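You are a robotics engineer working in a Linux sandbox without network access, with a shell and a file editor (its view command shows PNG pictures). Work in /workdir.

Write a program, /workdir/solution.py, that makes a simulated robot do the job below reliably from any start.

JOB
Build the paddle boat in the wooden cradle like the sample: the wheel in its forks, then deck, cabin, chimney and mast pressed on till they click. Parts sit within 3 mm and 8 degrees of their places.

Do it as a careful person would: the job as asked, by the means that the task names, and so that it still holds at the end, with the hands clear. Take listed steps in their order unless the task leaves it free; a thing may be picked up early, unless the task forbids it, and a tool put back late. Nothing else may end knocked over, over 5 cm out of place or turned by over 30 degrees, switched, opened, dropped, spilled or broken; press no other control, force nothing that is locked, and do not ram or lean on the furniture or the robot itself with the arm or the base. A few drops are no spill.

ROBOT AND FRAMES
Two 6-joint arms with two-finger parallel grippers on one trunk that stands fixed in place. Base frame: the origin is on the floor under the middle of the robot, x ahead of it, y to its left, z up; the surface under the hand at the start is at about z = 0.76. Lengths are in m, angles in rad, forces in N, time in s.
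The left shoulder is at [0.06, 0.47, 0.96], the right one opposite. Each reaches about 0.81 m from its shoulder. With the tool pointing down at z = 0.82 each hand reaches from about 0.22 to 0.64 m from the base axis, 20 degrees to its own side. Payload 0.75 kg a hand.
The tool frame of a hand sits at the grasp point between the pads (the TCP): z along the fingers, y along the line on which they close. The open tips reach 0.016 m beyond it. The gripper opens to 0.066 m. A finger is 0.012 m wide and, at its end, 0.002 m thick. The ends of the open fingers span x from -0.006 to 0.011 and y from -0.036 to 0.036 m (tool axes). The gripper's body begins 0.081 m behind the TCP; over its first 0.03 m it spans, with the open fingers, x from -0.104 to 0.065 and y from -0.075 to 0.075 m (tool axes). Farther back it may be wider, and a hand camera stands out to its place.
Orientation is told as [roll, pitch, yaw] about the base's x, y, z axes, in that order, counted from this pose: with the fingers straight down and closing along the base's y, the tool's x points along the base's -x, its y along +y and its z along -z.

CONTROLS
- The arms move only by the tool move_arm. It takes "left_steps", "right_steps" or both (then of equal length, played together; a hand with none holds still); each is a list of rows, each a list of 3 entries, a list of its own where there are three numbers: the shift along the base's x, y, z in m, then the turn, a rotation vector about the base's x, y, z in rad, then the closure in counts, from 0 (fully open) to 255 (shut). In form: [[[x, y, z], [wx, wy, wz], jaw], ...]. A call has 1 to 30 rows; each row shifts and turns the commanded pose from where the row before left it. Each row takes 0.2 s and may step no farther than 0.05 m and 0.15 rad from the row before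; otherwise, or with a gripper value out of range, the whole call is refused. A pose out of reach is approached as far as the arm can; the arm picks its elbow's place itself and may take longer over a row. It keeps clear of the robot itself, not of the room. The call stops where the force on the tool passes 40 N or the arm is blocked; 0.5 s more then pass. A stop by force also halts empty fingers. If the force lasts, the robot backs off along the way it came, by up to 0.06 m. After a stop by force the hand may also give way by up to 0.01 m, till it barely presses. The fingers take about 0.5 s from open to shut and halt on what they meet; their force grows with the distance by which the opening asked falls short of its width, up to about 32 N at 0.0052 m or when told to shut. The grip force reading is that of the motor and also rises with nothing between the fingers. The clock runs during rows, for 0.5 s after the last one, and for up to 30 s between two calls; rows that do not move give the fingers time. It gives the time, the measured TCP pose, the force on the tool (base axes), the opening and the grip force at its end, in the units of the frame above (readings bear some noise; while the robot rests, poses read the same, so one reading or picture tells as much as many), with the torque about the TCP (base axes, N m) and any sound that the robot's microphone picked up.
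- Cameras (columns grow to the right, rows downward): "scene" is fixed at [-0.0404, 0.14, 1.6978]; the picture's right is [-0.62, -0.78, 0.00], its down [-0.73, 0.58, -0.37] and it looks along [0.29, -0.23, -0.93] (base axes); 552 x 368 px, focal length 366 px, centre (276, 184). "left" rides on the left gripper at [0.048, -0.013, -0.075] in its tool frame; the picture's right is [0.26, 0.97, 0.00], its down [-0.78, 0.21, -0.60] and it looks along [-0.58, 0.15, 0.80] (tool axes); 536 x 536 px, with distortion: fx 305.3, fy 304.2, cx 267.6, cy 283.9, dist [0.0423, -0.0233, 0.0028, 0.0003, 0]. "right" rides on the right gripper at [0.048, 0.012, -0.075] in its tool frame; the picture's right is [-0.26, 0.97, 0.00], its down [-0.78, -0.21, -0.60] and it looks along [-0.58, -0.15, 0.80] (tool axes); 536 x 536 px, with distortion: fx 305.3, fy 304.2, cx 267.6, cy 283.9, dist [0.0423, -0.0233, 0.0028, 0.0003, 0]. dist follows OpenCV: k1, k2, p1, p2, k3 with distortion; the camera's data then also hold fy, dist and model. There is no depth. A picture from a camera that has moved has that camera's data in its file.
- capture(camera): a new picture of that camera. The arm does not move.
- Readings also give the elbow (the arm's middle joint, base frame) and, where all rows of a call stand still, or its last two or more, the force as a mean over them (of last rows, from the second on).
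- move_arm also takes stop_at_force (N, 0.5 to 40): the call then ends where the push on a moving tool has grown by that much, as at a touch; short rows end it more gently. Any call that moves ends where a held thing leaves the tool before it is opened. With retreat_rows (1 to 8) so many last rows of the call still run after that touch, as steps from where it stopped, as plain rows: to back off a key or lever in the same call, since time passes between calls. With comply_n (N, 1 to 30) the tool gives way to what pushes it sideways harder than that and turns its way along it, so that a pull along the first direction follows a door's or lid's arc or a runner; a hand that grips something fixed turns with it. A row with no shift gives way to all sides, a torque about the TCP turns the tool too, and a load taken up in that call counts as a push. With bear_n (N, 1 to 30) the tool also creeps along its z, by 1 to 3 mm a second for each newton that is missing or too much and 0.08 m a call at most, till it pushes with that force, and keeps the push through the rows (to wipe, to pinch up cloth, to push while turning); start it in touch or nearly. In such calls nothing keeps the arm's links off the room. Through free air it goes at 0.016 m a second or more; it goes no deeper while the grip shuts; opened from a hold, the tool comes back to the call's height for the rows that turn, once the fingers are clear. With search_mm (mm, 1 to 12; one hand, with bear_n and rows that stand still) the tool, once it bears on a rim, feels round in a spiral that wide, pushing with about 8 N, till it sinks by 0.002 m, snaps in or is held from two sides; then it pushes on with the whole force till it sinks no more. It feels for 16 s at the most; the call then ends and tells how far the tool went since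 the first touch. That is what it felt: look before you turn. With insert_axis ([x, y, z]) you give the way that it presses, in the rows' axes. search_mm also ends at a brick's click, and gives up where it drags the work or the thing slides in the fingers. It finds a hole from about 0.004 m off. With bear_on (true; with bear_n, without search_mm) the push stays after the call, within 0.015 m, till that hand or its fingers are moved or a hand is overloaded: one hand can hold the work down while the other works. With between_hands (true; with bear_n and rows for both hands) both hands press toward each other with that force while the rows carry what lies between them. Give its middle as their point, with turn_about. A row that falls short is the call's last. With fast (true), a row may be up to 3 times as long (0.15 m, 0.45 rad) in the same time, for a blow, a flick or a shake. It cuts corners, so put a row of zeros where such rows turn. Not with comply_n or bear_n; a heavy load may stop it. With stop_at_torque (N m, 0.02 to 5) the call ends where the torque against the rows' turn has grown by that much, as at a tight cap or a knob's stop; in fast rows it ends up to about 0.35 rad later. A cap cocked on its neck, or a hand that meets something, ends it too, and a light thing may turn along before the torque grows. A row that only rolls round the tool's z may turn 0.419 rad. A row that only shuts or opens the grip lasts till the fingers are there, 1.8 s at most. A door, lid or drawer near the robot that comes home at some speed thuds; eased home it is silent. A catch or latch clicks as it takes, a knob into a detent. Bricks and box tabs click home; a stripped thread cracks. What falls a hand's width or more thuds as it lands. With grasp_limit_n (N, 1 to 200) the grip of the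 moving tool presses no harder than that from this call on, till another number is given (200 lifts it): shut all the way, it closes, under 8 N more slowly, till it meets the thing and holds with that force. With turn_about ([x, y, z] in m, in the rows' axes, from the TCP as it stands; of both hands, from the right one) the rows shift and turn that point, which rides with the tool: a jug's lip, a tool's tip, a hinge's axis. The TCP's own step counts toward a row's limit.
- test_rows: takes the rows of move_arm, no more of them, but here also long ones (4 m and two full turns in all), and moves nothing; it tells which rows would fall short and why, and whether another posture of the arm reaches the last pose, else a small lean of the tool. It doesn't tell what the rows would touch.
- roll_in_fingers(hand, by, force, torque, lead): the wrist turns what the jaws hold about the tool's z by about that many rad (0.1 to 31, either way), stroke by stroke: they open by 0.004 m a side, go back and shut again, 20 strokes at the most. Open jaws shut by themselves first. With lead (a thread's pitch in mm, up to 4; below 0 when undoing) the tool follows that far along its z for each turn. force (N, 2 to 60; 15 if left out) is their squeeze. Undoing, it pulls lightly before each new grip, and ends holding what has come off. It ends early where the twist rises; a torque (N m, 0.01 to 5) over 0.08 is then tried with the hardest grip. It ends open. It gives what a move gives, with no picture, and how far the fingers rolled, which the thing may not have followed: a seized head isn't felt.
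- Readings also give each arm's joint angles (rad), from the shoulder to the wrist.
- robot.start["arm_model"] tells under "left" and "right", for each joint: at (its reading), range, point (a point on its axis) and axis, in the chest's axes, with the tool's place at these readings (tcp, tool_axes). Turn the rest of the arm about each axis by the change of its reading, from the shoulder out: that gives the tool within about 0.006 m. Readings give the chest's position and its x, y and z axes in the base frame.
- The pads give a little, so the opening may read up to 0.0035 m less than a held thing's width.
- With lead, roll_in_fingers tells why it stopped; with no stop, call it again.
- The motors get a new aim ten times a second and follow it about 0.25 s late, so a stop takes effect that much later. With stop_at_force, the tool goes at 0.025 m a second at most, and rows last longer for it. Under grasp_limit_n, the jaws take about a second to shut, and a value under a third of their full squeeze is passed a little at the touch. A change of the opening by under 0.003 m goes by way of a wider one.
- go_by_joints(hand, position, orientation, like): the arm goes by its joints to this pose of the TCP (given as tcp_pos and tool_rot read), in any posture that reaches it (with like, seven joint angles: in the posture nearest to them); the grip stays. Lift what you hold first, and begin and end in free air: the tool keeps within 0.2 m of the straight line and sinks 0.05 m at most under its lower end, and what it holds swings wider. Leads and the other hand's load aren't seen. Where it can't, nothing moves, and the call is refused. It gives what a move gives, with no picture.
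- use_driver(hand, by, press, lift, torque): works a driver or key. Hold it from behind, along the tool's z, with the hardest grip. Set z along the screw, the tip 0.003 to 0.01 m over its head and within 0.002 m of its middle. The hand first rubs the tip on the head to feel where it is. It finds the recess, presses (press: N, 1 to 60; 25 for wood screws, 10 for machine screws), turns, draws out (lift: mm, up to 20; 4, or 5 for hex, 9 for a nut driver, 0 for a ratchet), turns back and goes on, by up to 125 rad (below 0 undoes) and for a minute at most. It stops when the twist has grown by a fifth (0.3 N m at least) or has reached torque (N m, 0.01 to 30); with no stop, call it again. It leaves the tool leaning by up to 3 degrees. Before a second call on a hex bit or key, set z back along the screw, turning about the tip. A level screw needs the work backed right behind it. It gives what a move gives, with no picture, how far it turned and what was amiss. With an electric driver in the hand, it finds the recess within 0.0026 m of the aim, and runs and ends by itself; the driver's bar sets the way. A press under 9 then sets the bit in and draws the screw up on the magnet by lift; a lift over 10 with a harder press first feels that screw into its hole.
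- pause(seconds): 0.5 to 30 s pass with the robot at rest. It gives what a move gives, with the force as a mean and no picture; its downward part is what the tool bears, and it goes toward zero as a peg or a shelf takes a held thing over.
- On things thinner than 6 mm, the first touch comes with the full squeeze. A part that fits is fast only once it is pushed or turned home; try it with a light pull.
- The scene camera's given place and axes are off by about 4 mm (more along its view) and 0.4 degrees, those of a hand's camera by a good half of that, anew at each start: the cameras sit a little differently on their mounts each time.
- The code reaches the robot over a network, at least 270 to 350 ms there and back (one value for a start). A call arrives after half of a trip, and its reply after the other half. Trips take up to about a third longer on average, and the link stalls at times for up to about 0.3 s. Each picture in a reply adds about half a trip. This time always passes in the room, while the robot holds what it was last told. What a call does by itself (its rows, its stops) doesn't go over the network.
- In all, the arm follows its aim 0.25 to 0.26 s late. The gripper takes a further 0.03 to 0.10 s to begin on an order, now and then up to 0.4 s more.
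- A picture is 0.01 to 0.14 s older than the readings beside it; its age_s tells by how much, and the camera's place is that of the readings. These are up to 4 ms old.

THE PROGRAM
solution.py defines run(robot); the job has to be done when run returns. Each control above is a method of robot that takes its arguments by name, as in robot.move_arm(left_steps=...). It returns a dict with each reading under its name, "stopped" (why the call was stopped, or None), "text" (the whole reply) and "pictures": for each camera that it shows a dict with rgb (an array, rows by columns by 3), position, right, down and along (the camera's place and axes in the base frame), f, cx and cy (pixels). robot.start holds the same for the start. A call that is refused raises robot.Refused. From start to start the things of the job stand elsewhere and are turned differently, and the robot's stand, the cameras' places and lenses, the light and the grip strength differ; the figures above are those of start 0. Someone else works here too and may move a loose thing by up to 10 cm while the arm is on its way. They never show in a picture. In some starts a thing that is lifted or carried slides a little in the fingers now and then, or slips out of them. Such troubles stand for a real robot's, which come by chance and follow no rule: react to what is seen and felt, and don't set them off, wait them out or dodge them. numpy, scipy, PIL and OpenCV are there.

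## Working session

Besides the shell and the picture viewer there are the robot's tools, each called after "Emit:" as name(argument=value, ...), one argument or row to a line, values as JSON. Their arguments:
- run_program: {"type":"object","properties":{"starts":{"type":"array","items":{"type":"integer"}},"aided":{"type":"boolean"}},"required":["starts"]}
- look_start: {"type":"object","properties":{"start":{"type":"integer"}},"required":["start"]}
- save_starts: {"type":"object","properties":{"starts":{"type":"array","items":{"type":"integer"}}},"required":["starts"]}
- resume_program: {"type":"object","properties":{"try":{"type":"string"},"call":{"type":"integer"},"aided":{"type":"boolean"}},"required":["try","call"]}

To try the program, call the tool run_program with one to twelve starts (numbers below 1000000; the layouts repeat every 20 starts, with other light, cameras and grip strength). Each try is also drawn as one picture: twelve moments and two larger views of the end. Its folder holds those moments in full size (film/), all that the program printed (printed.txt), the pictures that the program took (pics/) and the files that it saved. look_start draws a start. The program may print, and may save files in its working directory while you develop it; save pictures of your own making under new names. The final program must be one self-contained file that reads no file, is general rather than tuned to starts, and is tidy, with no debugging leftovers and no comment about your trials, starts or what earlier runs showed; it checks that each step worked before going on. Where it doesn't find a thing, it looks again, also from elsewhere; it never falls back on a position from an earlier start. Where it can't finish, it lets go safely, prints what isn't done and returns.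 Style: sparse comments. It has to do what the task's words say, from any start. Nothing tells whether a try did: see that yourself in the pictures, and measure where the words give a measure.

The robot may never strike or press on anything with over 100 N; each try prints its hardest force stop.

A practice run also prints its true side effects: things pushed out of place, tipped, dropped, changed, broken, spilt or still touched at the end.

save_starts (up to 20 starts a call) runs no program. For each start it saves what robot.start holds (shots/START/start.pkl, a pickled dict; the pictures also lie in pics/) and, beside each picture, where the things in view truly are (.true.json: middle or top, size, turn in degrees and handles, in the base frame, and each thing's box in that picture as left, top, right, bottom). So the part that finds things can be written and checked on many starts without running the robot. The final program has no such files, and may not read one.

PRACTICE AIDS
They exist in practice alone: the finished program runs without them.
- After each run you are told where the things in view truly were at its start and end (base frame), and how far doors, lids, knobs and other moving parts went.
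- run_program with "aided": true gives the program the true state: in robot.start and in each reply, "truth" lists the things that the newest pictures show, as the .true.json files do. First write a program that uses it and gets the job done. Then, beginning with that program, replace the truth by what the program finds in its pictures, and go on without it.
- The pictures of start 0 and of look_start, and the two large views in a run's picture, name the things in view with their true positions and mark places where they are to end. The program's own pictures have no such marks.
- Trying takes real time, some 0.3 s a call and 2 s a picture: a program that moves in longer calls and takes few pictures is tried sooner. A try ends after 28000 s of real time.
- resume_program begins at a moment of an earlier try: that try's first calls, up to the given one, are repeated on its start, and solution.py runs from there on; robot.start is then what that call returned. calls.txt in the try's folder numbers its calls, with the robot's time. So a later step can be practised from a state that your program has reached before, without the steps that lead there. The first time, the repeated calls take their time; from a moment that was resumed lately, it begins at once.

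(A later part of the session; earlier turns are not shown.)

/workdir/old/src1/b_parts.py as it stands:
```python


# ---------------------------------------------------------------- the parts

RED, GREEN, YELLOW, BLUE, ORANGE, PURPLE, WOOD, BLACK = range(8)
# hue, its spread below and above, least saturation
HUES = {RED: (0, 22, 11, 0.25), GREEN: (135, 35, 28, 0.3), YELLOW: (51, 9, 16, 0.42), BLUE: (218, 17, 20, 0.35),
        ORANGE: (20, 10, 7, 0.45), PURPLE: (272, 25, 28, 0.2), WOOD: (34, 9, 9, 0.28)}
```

View /workdir/pics/z.png

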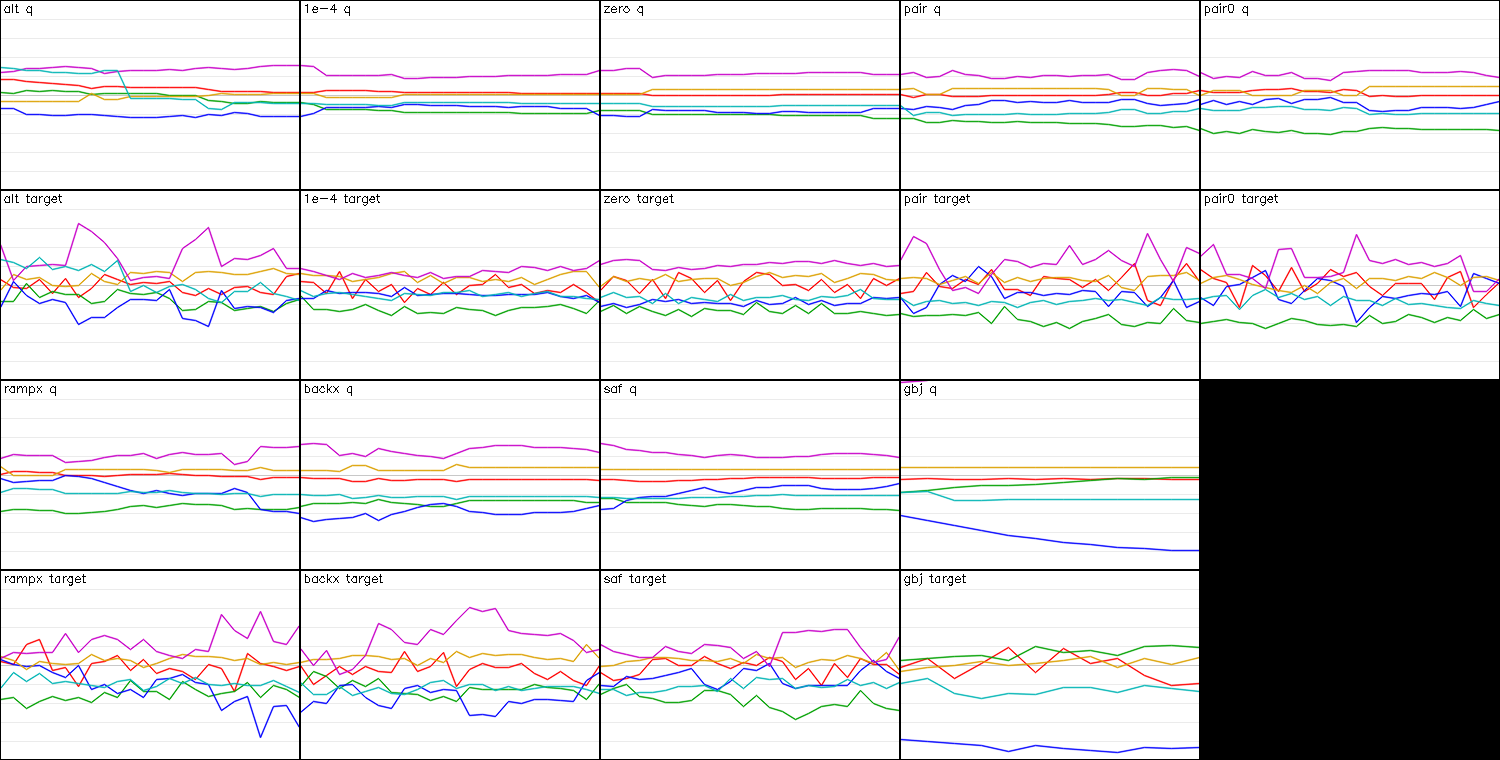

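```bash
cd /workdir; wc -l src/*.py dev/*.py; cat src/a_geom.py src/b_parts.py
```

```text
   319 src/a_geom.py
   221 src/b_parts.py
   321 src/c_view.py
   273 src/d_arm.py
   431 src/e_world.py
   193 src/f_plan.py
   387 src/g_job.py
    11 dev/a_.py
     9 dev/b_.py
    17 dev/cal1.py
    38 dev/cal2.py
    20 dev/core.py
     9 dev/ed.py
    11 dev/err1.py
    19 dev/fing0.py
    54 dev/fing1.py
    20 dev/fing2.py
    58 dev/fit1.py
    12 dev/fit2.py
    44 dev/fit3.py
    17 dev/fit4.py
    25 dev/fit5.py
     7 dev/fr1.py
    13 dev/fr2.py
     9 dev/fr3.py
    23 dev/fr4.py
    12 dev/fr5.py
    26 dev/hs.py
    64 dev/k.py
    36 dev/kin.py
    80 dev/log.py
    24 dev/m1.py
    27 dev/m2.py
     9 dev/m3.py
     9 dev/m4.py
    15 dev/m5.py
    41 dev/m6.py
    12 dev/m7.py
    61 dev/models.py
    18 dev/old.py
    10 dev/ortho.py
    13 dev/plot.py
    32 dev/resume.py
    53 dev/rp.py
     8 dev/sh.py
    15 dev/sheet.py
    46 dev/st.py
    10 dev/t1.py
    24 dev/t2.py
    14 dev/t3.py
     8 dev/t4.py
    19 dev/t5.py
    37 dev/t6.py
    17 dev/t7.py
    35 dev/x3.py
    69 dev/xarm.py
    31 dev/xlib.py
    25 dev/zoom.py
  3461 total
"""Builds the paddle boat in its cradle. Lengths are in mm, poses are 4 x 4 matrices."""
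import copy
import functools
import itertools

import cv2
import numpy as np
from scipy.spatial import ConvexHull
from scipy.spatial.transform import Rotation

cv2.setNumThreads(1)
UP = np.array([0.0, 0.0, 1.0])
DEG = np.pi / 180


# ---------------------------------------------------------------- poses

def rot(v):
    return cv2.Rodrigues(np.asarray(v, float))[0]


def rotvec(R):
    return Rotation.from_matrix(R[:3, :3]).as_rotvec()


def rot_x(a):
    return rot([a, 0, 0])


def rot_y(a):
    return rot([0, a, 0])


def rot_z(a):
    return rot([0, 0, a])


def pose(R=None, p=(0, 0, 0)):
    T = np.eye(4)
    if R is not None:
        T[:3, :3] = R
    T[:3, 3] = p
    return T


def shift(x=0.0, y=0.0, z=0.0):
    return pose(None, (x, y, z))


def inv(T):
    return pose(T[:3, :3].T, -T[:3, :3].T @ T[:3, 3])


def apply(T, P):
    return np.asarray(P, float) @ T[:3, :3].T + T[:3, 3]


def unit(v):
    v = np.asarray(v, float)
    return v / np.maximum(np.linalg.norm(v, axis=-1, keepdims=True), 1e-12)


def norm(v):
    return float(np.linalg.norm(v))


def wrap(a):
    return (a + np.pi) % (2 * np.pi) - np.pi


def heading(T):
    return float(np.arctan2(T[1, 0], T[0, 0]))


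def angle_between(a, b):
    return float(np.arccos(np.clip(unit(a) @ unit(b), -1, 1)))


def cross(a, b):
    return np.array([a[1] * b[2] - a[2] * b[1], a[2] * b[0] - a[0] * b[2], a[0] * b[1] - a[1] * b[0]])


def turn_about(axis, a, b):
    """The angle about the axis from a to b."""
    return float(np.arctan2(axis @ cross(a, b), a @ b - (a @ axis) * (b @ axis)))


def turn_onto(a, b):
    """The least rotation that takes direction a to direction b."""
    axis = np.cross(a, b)
    if norm(axis) < 1e-9:
        axis = np.cross(a, [0.3, 0.5, 0.8])
    return rot(unit(axis) * angle_between(a, b))


def nudged(T, d):
    """T shifted by d[:3] and turned about its own origin by d[3:], in the outer frame's axes."""
    return pose(rot(d[3:6]) @ T[:3, :3], T[:3, 3] + d[:3])


def gap(A, B):
    """The nudge that takes B to A."""
    return np.r_[A[:3, 3] - B[:3, 3], rotvec(A[:3, :3] @ B[:3, :3].T)]


def both_ways(T):
    """Takes nudges from the axes of T to the outer ones."""
    return np.kron(np.eye(2), T[:3, :3])


def lever(r):
    """Takes a nudge about one point to the nudge about a point r from it."""
    out = np.eye(6)
    out[:3, 3:] = np.cross(r, np.eye(3))
    return out


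def firmness(shifts, degrees):
    """The inverse covariance of a pose that is known to within these amounts."""
    return np.diag(np.r_[np.ones(3) * shifts, np.ones(3) * degrees * DEG] ** -2.0)


# ---------------------------------------------------------------- shapes

class Solid:
    """A convex piece of a part, with its sharp edges."""

    def __init__(self, corners, colour, edges=None):
        self.corners = np.asarray(corners, float)
        self.colour = colour
        self.cone, self.bevel = None, 0.0
        eq = ConvexHull(self.corners).equations
        self.planes = eq[np.unique(np.round(eq, 4) + 0.0, axis=0, return_index=True)[1]]
        self.edges = np.zeros((0, 2, 3)) if edges is None else np.asarray(edges, float)

    def moved(self, T):
        out = rounded(Solid(apply(T, self.corners), self.colour, apply(T, self.edges)), self.bevel)
        if self.cone:
            out.cone = (T @ self.cone[0],) + self.cone[1:]
        return out

    def bulges(self, points):
        """For points on the edges: the way to each from the axis of its rounding."""
        depth, normals = points @ self.planes[:, :3].T + self.planes[:, 3], self.planes[:, :3]
        a = normals[depth.argmax(1)]
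        b = normals[np.where(a @ normals.T < 0.9, depth, -1e6).argmax(1)]
        return self.bevel * (a + b) / np.maximum(1 + (a * b).sum(1), 0.3)[:, None]


def rounded(solid, radius):
    solid.bevel = radius
    return solid


def loop_edges(ring):
    return np.stack([ring, np.roll(ring, -1, 0)], 1)


def loft(lower, upper, colour):
    lower, upper = np.asarray(lower, float), np.asarray(upper, float)
    edges = np.concatenate([loop_edges(lower), loop_edges(upper), np.stack([lower, upper], 1)])
    return Solid(np.r_[lower, upper], colour, edges)


def at_height(outline, z):
    return np.c_[np.asarray(outline, float), np.full(len(outline), float(z))]


def prism(outline, z0, z1, colour):
    return loft(at_height(outline, z0), at_height(outline, z1), colour)


def rectangle(x0, x1, y0, y1):
    return np.array([[x0, y0], [x1, y0], [x1, y1], [x0, y1]], float)


def inset(outline, d):
    along = unit(np.roll(outline, -1, 0) - outline)
    after = np.c_[-along[:, 1], along[:, 0]]
    before = np.roll(after, 1, 0)
    return outline + d * (after + before) / (1 + (after * before).sum(1))[:, None]


def box(x0, x1, y0, y1, z0, z1, colour):
    return prism(rectangle(x0, x1, y0, y1), z0, z1, colour)


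def circle(r, x=0.0, y=0.0, n=24):
    a = np.arange(n) * 2 * np.pi / n
    return np.c_[x + r * np.cos(a), y + r * np.sin(a)]


def ring_edges(r, z, x=0.0, y=0.0, n=24):
    return loop_edges(at_height(circle(r / np.cos(np.pi / n), x, y, n), z))


def cylinder(r, z0, z1, colour, r1=None):
    r1 = r if r1 is None else r1
    n = 32 if r > 12 else 20
    corners = np.r_[at_height(circle(r, n=16), z0), at_height(circle(r1, n=16), z1)]
    out = Solid(corners, colour, np.r_[ring_edges(r, z0, n=n), ring_edges(r1, z1, n=n)])
    out.cone = (np.eye(4), r, z0, r1, z1)
    return out


def blank(solid):
    """The solid without edges: it hides what is behind it, but is not sought in pictures."""
    return Solid(solid.corners, solid.colour)


class Shape:
    """A union of convex solids with marks (flat edges on its faces), sampled along its edges."""

    def __init__(self, solids, marks=(), step=2.0):
        self.solids, self.marks, self.step = list(solids), list(marks), step
        most = max(len(s.planes) for s in self.solids)
        self.planes = np.array([np.r_[s.planes, np.repeat(s.planes[:1], most - len(s.planes), 0)]
                                for s in self.solids], np.float32)
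        self.corners = np.concatenate([s.corners for s in self.solids])
        self.low, self.high = self.corners.min(0), self.corners.max(0)
        self.middle = (self.low + self.high) / 2
        self.radius = float(np.linalg.norm(self.corners - self.middle, axis=1).max())
        groups = [(s.edges, s.colour) for s in self.solids] + self.marks
        edges = np.concatenate([e for e, _ in groups])
        length = np.linalg.norm(edges[:, 1] - edges[:, 0], axis=1)
        counts = np.maximum(1, np.round(length / step)).astype(int)
        index = np.repeat(np.arange(len(edges)), counts)
        share = np.concatenate([(np.arange(c) + 0.5) / c for c in counts])[:, None]
        points = edges[index, 0] * (1 - share) + edges[index, 1] * share
        along = unit(edges[index, 1] - edges[index, 0])
        colour = np.concatenate([[c] * len(e) for e, c in groups])[index]
        owner = np.repeat(np.arange(len(groups)), [len(e) for e, _ in groups])[index]
        filled = self.filled(points, along)
        keep = (owner >= len(self.solids)) | (filled < 0.44) | ((filled > 0.6) & (filled < 0.9))
        bulge, bevel = np.zeros_like(points), np.zeros(len(points))
        for k, s in enumerate(self.solids):
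            own = (owner == k) & (filled < 0.44)
            bulge[own], bevel[own] = s.bulges(points[own]), s.bevel
        self.points, self.along, self.colour, self.bulge, self.bevel = (
            a[keep] for a in (points, along, colour, bulge, bevel))
        self.cones = [s for s in self.solids if s.cone]
        self.cone_counts = [max(1, int(abs(s.cone[4] - s.cone[2]) / step * 1.3)) for s in self.cones]
        spots = np.concatenate([self.corners] + [self.samples(eye)[0] for eye in 1000 * np.eye(3)])
        self.spots = spots[np.unique(np.round(spots / 4), axis=0, return_index=True)[1]]

    def depth(self, P):
        """About how far each point lies outside the shape; below zero within it."""
        P = np.asarray(P, np.float32)
        return ((self.planes[..., :3] @ P.T) + self.planes[..., 3:]).max(1).min(0)

    def filled(self, points, along):
        """The share of a small ring round each edge point that lies within the shape."""
        a = unit(np.cross(along, [0.31, 0.53, 0.79]))
        b = np.cross(along, a)
        turns = (np.arange(24) + 0.37) * np.pi / 12
        return np.mean([self.depth(points + 0.6 * (np.cos(t) * a + np.sin(t) * b)) < 0.02 for t in turns], 0)

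    def samples(self, eye):
        """Points on the edges and on the round pieces' outlines as seen from eye."""
        points, along, colour = [self.points], [self.along], [self.colour]
        for s, n in zip(self.cones, self.cone_counts):
            T, r0, z0, r1, z1 = s.cone
            e = apply(inv(T), eye)
            share = (np.arange(n) + 0.5) / n
            reach = (r0 + (r1 - r0) * (e[2] - z0) / (z1 - z0)) / max(np.hypot(e[0], e[1]), 1e-6)
            for side in (-1, 1):
                a = np.arctan2(e[1], e[0]) + side * np.arccos(np.clip(reach, -1, 1))
                d = np.array([np.cos(a), np.sin(a), 0])
                p0, p1 = apply(T, d * r0 + UP * z0), apply(T, d * r1 + UP * z1)
                points.append(p0 + share[:, None] * (p1 - p0))
                along.append(np.tile(unit(p1 - p0), (n, 1)))
                colour.append(np.full(n, s.colour))
        return np.concatenate(points), np.concatenate(along), np.concatenate(colour)

    def rounding(self, eye, count):
        """How the rounding of the edges shifts the samples' outline as seen from eye."""
        across = unit(np.cross(self.along, self.points - eye))
        out = (self.bulge * across).sum(1)
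        shifts = -across * (np.sign(out) * np.maximum(np.abs(out) - self.bevel, 0))[:, None]
        return np.r_[shifts, np.zeros((count - len(shifts), 3))]

    def first_hit(self, eye, targets, shrink=0.0):
        """For rays from eye: the share of the way to each target at which the shape is met, and its solid."""
        d = (targets - eye).astype(np.float32)
        start = (self.planes[..., :3] @ eye.astype(np.float32) + self.planes[..., 3] + shrink)[..., None]
        rate = self.planes[..., :3] @ d.T
        rate[np.abs(rate) < 1e-6] = 1e-6
        t = -start / rate
        enter = np.where(rate < 0, t, 0).max(1)
        leave = np.where(rate > 0, t, 1e6).min(1)
        enter[enter >= leave] = np.inf
        return enter.min(0), enter.argmin(0)

    def moved(self, T):
        return [s.moved(T) for s in self.solids], [(apply(T, e), c) for e, c in self.marks]


def distance(a, A, b, B):
    """About how far apart two shapes are at these poses; zero where they overlap, and rough from 30 on."""
    rough = norm(apply(A, a.middle) - apply(B, b.middle)) - a.radius - b.radius
    if rough > 30:
        return rough
    least, T = 30.0, inv(B) @ A
    for first, second, T in ((a, b, T), (b, a, inv(T))):
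        P = apply(T, first.spots)
        P = P[((P > second.low - least) & (P < second.high + least)).all(1)]
        if len(P):
            least = min(least, max(float(second.depth(P).min()), 0.0))
    return least


def joined(items, step=2.0):
    """One shape of several, each given with its pose."""
    solids, marks = [], []
    for shape, T in items:
        s, m = shape.moved(T)
        solids += s
        marks += m
    return Shape(solids, marks, step)


# ---------------------------------------------------------------- the things

RED, GREEN, YELLOW, BLUE, ORANGE, PURPLE, WOOD, BLACK = range(8)
# hue, its spread below and above, least saturation
HUES = {RED: (0, 22, 10, 0.25), GREEN: (133, 33, 28, 0.22), YELLOW: (47, 7, 19, 0.33), BLUE: (218, 17, 20, 0.24),
        ORANGE: (19, 8, 6, 0.27), PURPLE: (272, 25, 28, 0.2), WOOD: (33, 8, 8, 0.28)}
TABLE = 760.0
PLATE = 10.0
# The boat's frame: x towards the bow, origin in the middle of the hull's bottom.
OUTLINE = np.array([[-40.4, -27], [34.7, -27], [61, -17.8], [79.5, 0], [61, 17.8], [34.7, 27], [-40.4, 27]])
RIM, DECK_TOP, SLOT_X, SLOT_Z = 27.8, 33.2, -63.6, 18.7
CHIMNEY_X, CABIN_X, MAST_X = -25.5, 10.65, 48.8


def hull_shape():
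    inner = inset(OUTLINE, 2.65)
    solids = [loft(at_height(inset(OUTLINE, 3.15), 0), at_height(OUTLINE, 5.3), RED)]
    solids += [prism([OUTLINE[k - 1], OUTLINE[k], inner[k], inner[k - 1]], 5.3, RIM, RED) for k in range(7)]
    for y0, y1 in ((27, 21.25), (-27, -21.25)):
        solids.append(box(-79.5, -40.4, y0, y1, 8.0, SLOT_Z, RED))
        for end, way in ((-79.5, -1), (-40.4, 1)):
            x = SLOT_X + 3.4 * way
            side = [(end, SLOT_Z), (x, SLOT_Z), (x, RIM - 1.6), (x + 1.6 * way, RIM), (end, RIM)]
            solids.append(loft([(x, y0, z) for x, z in side], [(x, y1, z) for x, z in side], RED))
    return Shape(solids, step=2.5)


def deck_shape():
    plug = inset(OUTLINE, 3.0)
    solids = [prism(OUTLINE, -5.3, 0, YELLOW), prism(plug, -10.6, -5.3, YELLOW),
              loft(at_height(inset(OUTLINE, 5.1), -12.7), at_height(plug, -10.6), YELLOW),
              box(-79.5, -40.4, 21.3, 27, -5.3, 0, YELLOW), box(-79.5, -40.4, -27, -21.3, -5.3, 0, YELLOW)]
    socket = at_height(rectangle(CABIN_X - 10.76, CABIN_X + 10.76, -8.66, 8.66), 0)
    holes = [ring_edges(4.6, 0, CHIMNEY_X), ring_edges(3.6, 0, MAST_X), loop_edges(socket)]
    return Shape(solids, [(edges, YELLOW) for edges in holes], step=2.5)


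def wheel_shape():
    solids = [blank(cylinder(16.8, -15.3, 15.3, GREEN))]
    for s in (1, -1):
        solids += [cylinder(19.1, s * 15.3, s * 17.3, GREEN), cylinder(6.4, s * 17.3, s * 19.9, GREEN),
                   cylinder(2.4, s * 19.9, s * 28, GREEN)]
    return Shape(solids, step=1.5)


def cabin_shape():
    plug, windows = rectangle(-10.1, 10.1, -8.2, 8.2), []
    for k, s in itertools.product(range(4), (1, -1)):
        out, half = ((18, 15.8), (15.8, 18))[k % 2]
        a, b, low, high = 0.178 * half, 0.855 * half, 8.3, 20.0
        lines = [[(out, s * (a + 2), z), (out, s * (b - 2), z)] for z in (low, high)]
        lines += [[(out, s * y, low + 2), (out, s * y, high - 2)] for y in (a, b)]
        windows.append((np.array(lines) @ rot_z(k * np.pi / 2).T, BLUE))
    return Shape([rounded(box(-18, 18, -15.8, 15.8, 0, 26.9, BLUE), 0.8),
                  rounded(box(-20, 20, -18, 18, 26.9, 29.5, BLUE), 0.8),
                  prism(plug, -3.8, 0, BLUE),
                  loft(at_height(inset(plug, 1.5), -5.8), at_height(plug, -3.8), BLUE)], windows, 1.5)


def chimney_shape():
    return Shape([cylinder(8.75, 0, 30.3, ORANGE), cylinder(9.3, 30.3, 38.3, BLACK),
                  cylinder(3.4, -5.5, 0, ORANGE)], step=1.2)


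def mast_shape():
    flag = [(0, 36.6), (-26.2, 47.6), (0, 58.6)]
    return Shape([cylinder(3.2, 2.7, 60.4, PURPLE), cylinder(5.5, 0, 2.7, PURPLE), cylinder(2.6, -5.5, 0, PURPLE),
                  loft([(x, -0.8, z) for x, z in flag], [(x, 0.8, z) for x, z in flag], PURPLE)], step=1.2)


def cradle_shape():
    def post(x, y, degrees, half):
        side = [(0, 0), (8.7, 0), (8.7, 14.1), (4.5, 14.1), (0, 9.6)]
        solid = loft([(u, -half, z) for u, z in side], [(u, half, z) for u, z in side], WOOD)
        return solid.moved(pose(rot_z(degrees * DEG), (x, y, 0)))

    solids, marks = [box(-95.3, 99.1, -44.8, 44.8, -PLATE, 0, WOOD)], []
    for s in (1, -1):
        solids += [post(-31.6, s * 27.9, s * 90, 6.8), post(26.3, s * 27.9, s * 90, 6.8),
                   post(-80.5, s * 24, 180, 4.85), post(70.5, s * 9.6, s * 47, 5.8)]
        marks += [(ring_edges(3.2, 0.3, x, s * y, 12), WOOD) for x, y in ((-60.3, 37), (86.8, 35))]
    return Shape(solids, marks, step=2.5)


def rack_shape():
    holes = [(ring_edges(4.5, 0, -25.1), WOOD), (ring_edges(3.6, 0, 25.1), WOOD)]
    return Shape([box(-45.1, 45.1, -17.9, 17.9, -13.6, 0, WOOD)], holes, step=2.5)


def finger_solids(width):
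    """The fingers in the hand's frame, whose origin lies between their tips."""
    solids = []
    for s in (1, -1):
        tip, near, far = s * width / 2, s * (width / 2 + 6), s * (width / 2 + 28.6)
        wedge = loft(at_height(rectangle(-26.8, 17.2, near, far), -61.3),
                     at_height(rectangle(-4.95, 5, tip, tip + s * 1.8), 0), BLACK)
        wedge.edges = wedge.edges[4:]
        knuckle = cylinder(8, 0, 23.5, BLACK).moved(pose(rot_x(-s * np.pi / 2), (23, near, -73)))
        solids += [wedge, blank(knuckle), blank(box(-28, 24, near, far, -97, -61.3, BLACK))]
    return solids


@functools.cache
def hand_shape(width):
    """The fingers, their rail, the camera, the motor and the wrist."""
    body = [(-28, 22, -76, 76, -128, -97), (20, 63, -28, 28, -115, -84), (-108, -25, -42, 42, -160, -97),
            (-35, 30, -35, 35, -250, -128)]
    return Shape(finger_solids(width) + [box(*sides, BLACK) for sides in body], step=5)


class Grip:
    """A way to hold a part: the hand's pose in the part's frame and the opening to come with."""

    def __init__(self, point, closing, coming, width, opening, fits, cost=0.0):
        y, z = unit(closing), unit(coming)
        self.pose = pose(np.c_[cross(y, z), y, z], point)
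        self.width, self.opening, self.fits, self.cost = width, opening, fits, cost


def grips_about(closing, degrees, point, width, opening, fits, beyond=0.0, cost=0.0):
    """Grips from above the part, tilted about the closing line, with the camera on either side."""
    out = []
    for a in degrees:
        coming = rot(unit(closing) * a * DEG) @ -UP
        tips = np.array(point, float) + beyond * coming
        out += [Grip(tips, s * np.array(closing), coming, width, opening, fits, cost) for s in (1, -1)]
    return out


X, Y = np.eye(3)[:2]
TILTS = (0, 10, -10, 20, -20, 30, -30, 40, -40)
UNDER = (180, 160, -160, 140, -140)
ASIDE = (90, -90, 70, -70, 110, -110)


def hull_grips():
    out = grips_about(Y, TILTS, (-3, 0, 15), 53.1, 66, True)
    for x in (-25, 20):
        out += grips_about(Y, UNDER, (x, 0, 13), 53.1, 66, False)
        out += grips_about(Y, (0, 20, -20), (x, 0, 15), 53.1, 66, False)
        out += [Grip((x, s * 17, 13.8), k * UP, -s * Y, 27, 46, False, 1) for s in (1, -1) for k in (1, -1)]
    return out


def deck_grips():
    out = []
    for x in (0, -25, 22):
        out += grips_about(Y, TILTS, (x, 0, -4.3), 53.1, 66, True, cost=abs(x) / 50)
        out += grips_about(Y, UNDER, (x, 0, -1.8), 53.1, 66, False)
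    return out


def wheel_grips():
    return [Grip((-10.5, 0, 0), UP, X, 33.8, 50, True)] + grips_about(Y, (0, 25), (0, 0, 10), 37, 58, False)


def cabin_grips():
    out = []
    for closing, width, cost in ((Y, 31.6, 0), (X, 36, 0.2)):
        out += grips_about(closing, TILTS, (0, 0, 9), width, width + 22, True, cost=cost)
        out += grips_about(closing, ASIDE + UNDER + (55, -55), (0, 0, 11), width - 0.5, width + 22, False)
    return out


def chimney_grips():
    return (grips_about(Y, (0, 10, 20, 30, 40), (0, 0, 21), 17.4, 40, True)
            + grips_about(Y, (90, 70, 110), (0, 0, 10), 17.4, 36, False, beyond=4)
            + grips_about(Y, (180, 160), (0, 0, 12), 17.4, 40, False))


def mast_grips():
    out = grips_about(Y, TILTS[:7], (0, 0, 48), 6, 26, True)
    for a in range(0, 180, 6):
        for z, cost in ((18, 0), (10, 0.3), (26, 0.3)):
            out += grips_about(rot_z(a * DEG) @ X, ASIDE[:4], (0, 0, z), 6, 22, False, beyond=2.6, cost=cost)
    return out


class Thing:
    """Something on the table. downs are the directions in its own frame in which it can lie."""

    def __init__(self, name, shape, colours, downs=(-UP,), home=None, grips=(), spins=1, ends=1):
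        self.name, self.shape, self.colours = name, shape, colours
        self.rests = [turn_onto(unit(d), -UP) for d in downs]
        self.home, self.grips = home, grips
        self.twins = [pose(rot_x(np.pi * e) @ rot_z(2 * np.pi * k / spins)) for e in range(ends) for k in range(spins)]
        self.round = spins > 2
        self.pose = None
        self.stay = None
        self.in_place = False

    def middle(self, T=None):
        return apply(self.pose if T is None else T, self.shape.middle)

    def resting(self, R, x, y, level):
        """The pose with this turn in which its middle is over x, y and it stands on the level."""
        middle = R @ self.shape.middle
        return pose(R, (x - middle[0], y - middle[1], level - (self.shape.corners @ R[2]).min()))


def make_parts():
    """The parts in the order in which they are fitted."""
    on_deck = [shift(x, 0, DECK_TOP) for x in (0, CABIN_X, CHIMNEY_X, MAST_X)]
    cabin_downs = (-UP, UP, (1, 0, -0.08), (0, 1, -0.08), (0.58, 0, -0.81), (0, 0.6, -0.8))
    mast_downs = [(-np.sin(a * DEG), np.cos(a * DEG), 0.04) for a in (6, 174, -40, -90, -140, 35, 145)]
    return [
        Thing("hull", hull_shape(), [RED], (-UP, UP, Y, -Y), np.eye(4), hull_grips()),
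        Thing("wheel", wheel_shape(), [GREEN], (X, (0.54, 0, -0.84)),
              pose(rot_x(np.pi / 2), (SLOT_X, 0, SLOT_Z + 2.4)), wheel_grips(), 36, 2),
        Thing("deck", deck_shape(), [YELLOW], (-UP, UP), on_deck[0], deck_grips()),
        Thing("cabin", cabin_shape(), [BLUE], cabin_downs, on_deck[1], cabin_grips(), 2),
        Thing("chimney", chimney_shape(), [ORANGE, BLACK], (-UP, (1, 0, -0.016), UP), on_deck[2],
              chimney_grips(), 24),
        Thing("mast", mast_shape(), [PURPLE], mast_downs, on_deck[3], mast_grips())]


def sample_shape(parts):
    stand = Shape([box(-70.7, 70.7, -27.6, 27.6, -20.5, 0, WOOD)])
    return joined([(p.shape, p.home) for p in parts] + [(stand, np.eye(4))], 2.5)
```

```bash
cd /workdir; cat src/c_view.py
```

```text
# ---------------------------------------------------------------- pictures

SWELL = 0.15


def ramp(x, lo, hi):
    return np.clip((x - lo) / (hi - lo), 0, 1)


class View:
    """One picture with its camera."""

    def __init__(self, picture):
        self.f = np.array([picture["f"], picture.get("fy", picture["f"])], float)
        self.centre = np.array([picture["cx"], picture["cy"]], float)
        self.dist = np.array(picture.get("dist", np.zeros(5)), float)
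        axes = np.array([picture["right"], picture["down"], picture["along"]], float).T
        u, _, vt = np.linalg.svd(axes)
        self.pose = pose(u @ vt, 1000 * np.array(picture["position"], float))
        self.raw = np.asarray(picture["rgb"])[..., :3]
        self.height, self.width = self.raw.shape[:2]
        rgb, burnt = self.balanced(self.raw.astype(np.float32)), self.raw > 251
        self.smooth = cv2.GaussianBlur(np.where(burnt, rgb.max(2, keepdims=True), rgb), (0, 0), 0.7)
        self.hsv = cv2.cvtColor(self.smooth / 255, cv2.COLOR_RGB2HSV)
        self.hsv[..., 1] *= 1 + 0.6 * burnt.sum(2)
        self.maps = {}
        self.blind = np.zeros((self.height, self.width), np.uint8)

    @staticmethod
    def balanced(rgb):
        """The picture with its brightest greys made one and the same light grey."""
        few = rgb[::4, ::4].reshape(-1, 3)
        top, low = few.max(1), few.min(1)
        pale = few[(top - low < 0.25 * top) & (top < 254) & (top > 75)]
        if len(pale) < 200:
            return rgb
        white = np.median(pale[pale.sum(1) >= np.median(pale.sum(1))], 0)
        return rgb * (200 / white).astype(np.float32)

    def likeness(self, colour):
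        """How much each pixel looks like this colour, from 0 to 1."""
        if colour not in self.maps:
            h, s, v = self.hsv[..., 0], self.hsv[..., 1], self.hsv[..., 2]
            if colour == BLACK:
                out = ramp(-v, -0.43, -0.33) * ramp(-s * v, -0.09, -0.05)
            else:
                hue, below, above, sat = HUES[colour]
                d = (h - 10 * (np.minimum(s, 1) - 0.5) - hue + 180) % 360 - 180
                out = (ramp(d, -below - 3, -below + 3) * ramp(-d, -above - 3, -above + 3)
                       * ramp(s, sat - 0.08, sat + 0.08) * ramp(s * v, 0.035, 0.07))
            self.maps[colour] = out.astype(np.float32)
        return self.maps[colour]

    def project(self, P):
        """Pixels of points given in the camera's frame."""
        z = np.maximum(P[..., 2], 1.0)
        x, y = np.clip(P[..., 0] / z, -1.6, 1.6), np.clip(P[..., 1] / z, -1.6, 1.6)
        k1, k2, p1, p2 = self.dist[:4]
        r2 = x * x + y * y
        near = np.minimum(r2, 2.0)
        k = 1 + k1 * near + k2 * near * near
        return np.stack([x * k + 2 * p1 * x * y + p2 * (r2 + 2 * x * x),
                         y * k + p1 * (r2 + 2 * y * y) + 2 * p2 * x * y], -1) * self.f + self.centre

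    def rays(self, pixels):
        K = np.array([[self.f[0], 0, self.centre[0]], [0, self.f[1], self.centre[1]], [0, 0, 1]])
        xy = cv2.undistortPoints(np.asarray(pixels, float).reshape(-1, 1, 2), K, self.dist).reshape(-1, 2)
        return np.c_[xy, np.ones(len(xy))]

    def on_level(self, pixels, z):
        """Where the pixels' rays meet the level z."""
        d = self.rays(pixels) @ self.pose[:3, :3].T
        return self.pose[:3, 3] + d * ((z - self.pose[2, 3]) / np.minimum(d[:, 2], -1e-3))[:, None]

    def pixels(self, P):
        return self.project(apply(inv(self.pose), P))

    def within(self, uv, margin=3):
        return ((uv[..., 0] > margin) & (uv[..., 0] < self.width - 1 - margin)
                & (uv[..., 1] > margin) & (uv[..., 1] < self.height - 1 - margin))

    def paint(self, solids, T, corner=(0, 0), size=None, scale=1.0):
        """Draws solids at the pose T: each pixel holds the colour's number plus one."""
        out = np.zeros(size or (self.height, self.width), np.uint8)
        P = apply(inv(self.pose) @ T, np.concatenate([s.corners for s in solids]))
        uv = np.round(((self.project(P) + 0.5 - corner) * scale - 0.5) * 8).astype(np.int32)
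        ends = np.cumsum([0] + [len(s.corners) for s in solids])
        depth = np.add.reduceat(P[:, 2], ends[:-1]) / np.diff(ends)
        for k in np.argsort(-depth):
            if depth[k] > 0:
                cv2.fillConvexPoly(out, cv2.convexHull(uv[ends[k]:ends[k + 1]]), solids[k].colour + 1, shift=3)
        return out

    def pixels_per_mm(self, point):
        return self.f[0] / max(apply(inv(self.pose), point)[2], 20.0)


def grown(mask, r):
    r = max(int(round(r)), 1)
    return cv2.dilate((mask > 0).astype(np.uint8), cv2.getStructuringElement(cv2.MORPH_ELLIPSE, (2 * r + 1,) * 2))


def sample(image, uv):
    uv = uv.astype(np.float32)
    return cv2.remap(image, uv[..., 0], uv[..., 1], cv2.INTER_LINEAR, borderMode=cv2.BORDER_REPLICATE)


class Outline:
    """The edge points of a shape that a view shows, for a pose T in the camera's frame."""

    def __init__(self, view, shape, T, others=()):
        self.view = view
        eye = inv(T)[:3, 3]
        points, along, colour = shape.samples(eye)
        P = apply(T, points)
        uv = view.project(P)
        index = np.flatnonzero((P[:, 2] > 15) & view.within(uv))
        if len(index):
            index = index[view.blind[uv[index, 1].astype(int), uv[index, 0].astype(int)] == 0]
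        if len(index):
            index = index[shape.first_hit(eye, points[index], 0.12)[0] > 1 - 0.7 / P[index, 2]]
        for other, To in others:
            if len(index):
                back = inv(To)
                index = index[other.first_hit(back[:3, 3], apply(back, P[index]), -0.3)[0] > 1 - 2.5 / P[index, 2]]
        across = np.cross(along[index], unit(points[index] - eye))
        index, across = (a[np.linalg.norm(across, axis=1) > 0.25] for a in (index, across))
        self.index, self.points = index, points[index]
        self.colour = colour[index]
        self.rim = np.zeros(len(index), bool)
        self.normal = np.zeros((len(index), 2))
        self.uv = uv[index]
        if not len(index):
            return
        across = unit(across) * (1.5 * P[index, 2] / view.f[0])[:, None]
        colours = np.array([s.colour for s in shape.solids])
        sides = []
        for sign in (1, -1):
            t, which = shape.first_hit(eye, self.points + sign * across)
            sides.append(np.where(np.isfinite(t), colours[which], -1))
        flip = (sides[0] == self.colour) & (sides[1] != self.colour)
        self.rim = (sides[0] == self.colour) != (sides[1] == self.colour)
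        across[flip] *= -1
        tangent = unit(view.project(apply(T, self.points + 0.2 * along[index])) - self.uv)
        self.normal = np.c_[-tangent[:, 1], tangent[:, 0]]
        outward = view.project(apply(T, self.points + across)) - self.uv
        self.normal *= np.sign((self.normal * outward).sum(1) + 1e-9)[:, None]
        self.points += shape.rounding(eye, len(points))[index]
        self.uv = view.project(apply(T, self.points))

    def match(self, reach, inner=True):
        """Seeks each point's edge along its normal. Sets the places found and their weights."""
        view, n = self.view, len(self.index)
        self.found, self.weight, self.offset = self.uv.copy(), np.zeros(n), np.zeros(n)
        if not n:
            return self
        pitch = 0.5 if reach < 6 else 1.0
        s = np.arange(-reach - 3, reach + 3.01, pitch)
        line = self.uv[:, None] + s[None, :, None] * self.normal[:, None]
        side = np.c_[-self.normal[:, 1], self.normal[:, 0]][:, None]
        rgb = sum(sample(view.smooth, line + k * side) for k in (-1.2, 0, 1.2)) / 3
        like = np.zeros((n, len(s)), np.float32)
        for c in np.unique(self.colour):
            like[self.colour == c] = sample(view.likeness(c), line[self.colour == c])
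        hidden = sample(view.blind, line).astype(bool) | ~view.within(line, 0)
        a, b = int(round(1 / pitch)), int(round(2.5 / pitch))
        mid = slice(b, len(s) - b)
        slope = np.linalg.norm(np.roll(rgb, -a, 1) - np.roll(rgb, a, 1), axis=2)
        peak = ((slope >= np.roll(slope, 1, 1)) & (slope > np.roll(slope, -1, 1)))[:, mid]
        inside, outside = like[:, :-2 * b], like[:, 2 * b:]
        level = slope[:, mid] / (12 + 0.15 * np.linalg.norm(rgb[:, mid], axis=2))
        strength = np.minimum(level, 1.0)
        rim = strength * np.clip(inside - outside + 0.15 * inside, 0, 1) * (0.8 + 0.05 * np.minimum(level, 4))
        rim = np.maximum(rim, 0.25 * strength * (1 - outside) * (level > 0.4) * inner)
        crease = 0.5 * strength * (0.5 + 0.5 * np.maximum(inside, outside)) * (level > 0.2) * inner
        score = np.where(self.rim[:, None], rim, crease) * peak * ~hidden[:, mid] * (np.abs(s[mid]) <= reach)
        best = (score * np.exp(-0.5 * (s[mid] / (0.7 * reach)) ** 2)).argmax(1)
        rows = np.arange(n)
        lo, top, hi = (slope[rows, best + b + k] for k in (-1, 0, 1))
        self.offset = s[best + b] + pitch * np.clip(0.5 * (lo - hi) / np.minimum(lo - 2 * top + hi, -1e-6), -1, 1)
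        self.found = self.uv + self.offset[:, None] * self.normal
        self.weight = np.where(score[rows, best] > 0.08, score[rows, best], 0)
        return self

    def misses(self, T):
        return ((self.view.project(apply(T, self.points)) - self.found) * self.normal).sum(1)

    def slopes(self, T):
        """How the misses change with a nudge of T."""
        P = apply(T, self.points)
        g = np.stack([((self.view.project(P + 0.01 * e) - self.view.project(P)) * self.normal).sum(1) / 0.01
                      for e in np.eye(3)], 1)
        return np.c_[g, np.cross(P - T[:3, 3], g)]


class Fit:
    """A shape's pose, drawn onto the edges in one or more views.

    firm is the inverse covariance of the first guess; others are shapes, with their poses, that may hide it.
    """

    def __init__(self, views, shape, T, firm, reaches=(8, 5, 3, 2), others=()):
        anchor, swell = T, 0.0
        self.info = np.zeros((6, 6))
        for reach in reaches:
            lines = [self.outline(view, shape, T, others).match(reach, inner=reach < 5) for view in views]
            if sum(np.count_nonzero(line.weight) for line in lines) < 6:
                break
            for k in range(4):
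                H, g = np.zeros((7, 7)), np.zeros(7)
                for line in lines:
                    seen = inv(line.view.pose) @ T
                    r = line.misses(seen) + swell * line.rim
                    w = line.weight / (1 + (r / max(0.45, reach / (2.0 + k))) ** 2) ** 2 / max(0.7, reach / 3) ** 2
                    J = np.c_[line.slopes(seen) @ both_ways(line.view.pose).T, line.rim]
                    H += J.T @ (J * w[:, None])
                    g += J.T @ (w * r)
                H[6, 6] += SWELL ** -2
                g[6] += swell * SWELL ** -2
                self.info = H[:6, :6] - np.outer(H[:6, 6], H[6, :6]) / H[6, 6]
                H[:6, :6] += firm
                g[:6] += firm @ gap(T, anchor)
                d = -np.linalg.solve(H, g)
                T, swell = nudged(T, d), swell + d[6]
        self.pose = T
        self.lines = [self.outline(view, shape, T, others).match(2.5) for view in views]
        rim = np.concatenate([line.rim for line in self.lines])
        hit = np.concatenate([(line.weight > 0.12) & (np.abs(line.offset) < 1.3) for line in self.lines])
        self.count, self.expected = int((hit & rim).sum()), int(rim.sum())
        self.share = self.count / max(self.expected, 1)
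        self.inner = int((hit & ~rim).sum()) / max(int((~rim).sum()), 10)

    @staticmethod
    def outline(view, shape, T, others):
        back = inv(view.pose)
        return Outline(view, shape, back @ T, [(other, back @ To) for other, To in others])


class Patch:
    """The piece of a view around a point, as far as it has a thing's colours."""

    def __init__(self, view, thing, point, hidden, seed=None):
        self.view, self.thing = view, thing
        radius = thing.shape.radius * view.pixels_per_mm(point)
        self.scale = min(1.0, 45 / radius)
        self.margin = int(0.5 * radius * self.scale) + 2
        half = int(1.9 * radius + 6)
        self.corner = np.round(view.pixels(point)).astype(int) - half
        self.size = (int(2 * half * self.scale),) * 2
        warp = np.c_[np.eye(2), 0.5 - self.corner] * self.scale - [[0, 0, 0.5]]

        def cut(image):
            image = cv2.GaussianBlur(image.astype(np.float32), (0, 0), 0.35 / self.scale)
            return cv2.warpAffine(image, warp, self.size)

        self.free = cut(hidden == 0)
        self.like = {c: cut(view.likeness(c)) * self.free for c in thing.colours}
        self.total = {c: float((like * (1 if seed is None else cut(seed))).sum()) for c, like in self.like.items()}
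        self.total.pop(BLACK, None)

    def paint(self, T):
        return self.view.paint(self.thing.shape.solids, T, self.corner, self.size, self.scale)

    def overlap(self, T):
        """How well the thing at T covers its colour, from 0 to 1, and the share of it that is in sight."""
        labels = self.paint(T)
        own = np.isin(labels, np.add(self.thing.colours, 1))
        common = {c: like[labels == c + 1].sum() for c, like in self.like.items()}
        seen, left = self.free[own].sum(), sum(max(total - common[c], 0) for c, total in self.total.items())
        return sum(common.values()) / max(seen + left, 1), seen / max(own.sum(), 1)

    def slide(self, T):
        """Shifts the thing over the table to where it covers its colour best."""
        m = self.margin
        labels = self.paint(T)[m:-m, m:-m]
        masks = {c: (labels == c + 1).astype(np.float32) for c in self.like}
        common = {c: cv2.matchTemplate(self.like[c], masks[c], cv2.TM_CCORR) for c in masks}
        left = sum(np.maximum(total - common[c], 0) for c, total in self.total.items())
        whole = sum(masks.values())
        seen = cv2.matchTemplate(self.free, whole, cv2.TM_CCORR)
        score = sum(common.values()) / (0.9 * seen + 0.1 * whole.sum() + left + 1)
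        dy, dx = np.unravel_index(score.argmax(), score.shape)
        middle = self.thing.middle(T)
        moved = self.view.on_level([self.view.pixels(middle) + np.array([dx - m, dy - m]) / self.scale], middle[2])
        return float(score[dy, dx]), shift(*(moved[0] - middle)) @ T


def blobs(view, thing, hidden, level):
    """Spots of the thing's colours that are big enough: their places on the level and their masks."""
    like = sum(view.likeness(c) for c in thing.colours if c != BLACK) * (hidden == 0)
    scale = view.pixels_per_mm(view.on_level([view.centre], level)[0])
    count, labels = cv2.connectedComponents(grown(like > 0.5, min(3 * scale, 4)))
    weights = np.bincount(labels.ravel(), like.ravel(), count)
    out = []
    for k in [k for k in np.argsort(-weights) if k and weights[k] > 5][:60]:
        rows, columns = np.nonzero((labels == k) & (like > 0.5))
        point = view.on_level([(columns.mean(), rows.mean())], level)[0]
        if 0.02 < weights[k] / (thing.shape.radius * view.pixels_per_mm(point)) ** 2 < 12:
            out.append((point, labels == k))
    return out


def guesses(view, thing, point, seed, hidden, level, rests=None):
    """Poses in which the thing would make this spot of colour, each with its score, best first."""
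    patch = Patch(view, thing, point, hidden, grown(seed, 8 * view.pixels_per_mm(point)))
    pixel, out = view.pixels(point), []
    for R in thing.rests[:rests]:
        height = thing.middle(thing.resting(R, 0, 0, level))[2]
        x, y = view.on_level([pixel], height)[0, :2]
        upright = abs(R[2, 2]) > 0.99
        turns = 1 if upright and thing.round else 24 // len(thing.twins) if upright else 24
        tried = [patch.slide(thing.resting(rot_z(k * 15 * DEG) @ R, x, y, level)) for k in range(turns)]
        peaks = [t for k, t in enumerate(tried) if t[0] >= max(tried[k - 1][0], tried[(k + 1) % turns][0])]
        for _, T in sorted(peaks, key=lambda t: -t[0])[:2]:
            for step in (6, 3):
                spun = [thing.resting(rot_z(a * DEG) @ T[:3, :3], *thing.middle(T)[:2], level) for a in (0, -step, step)]
                score, T = max((patch.slide(S) for S in spun), key=lambda t: t[0])
            out.append((score, T))
    return sorted(out, key=lambda t: -t[0])
```

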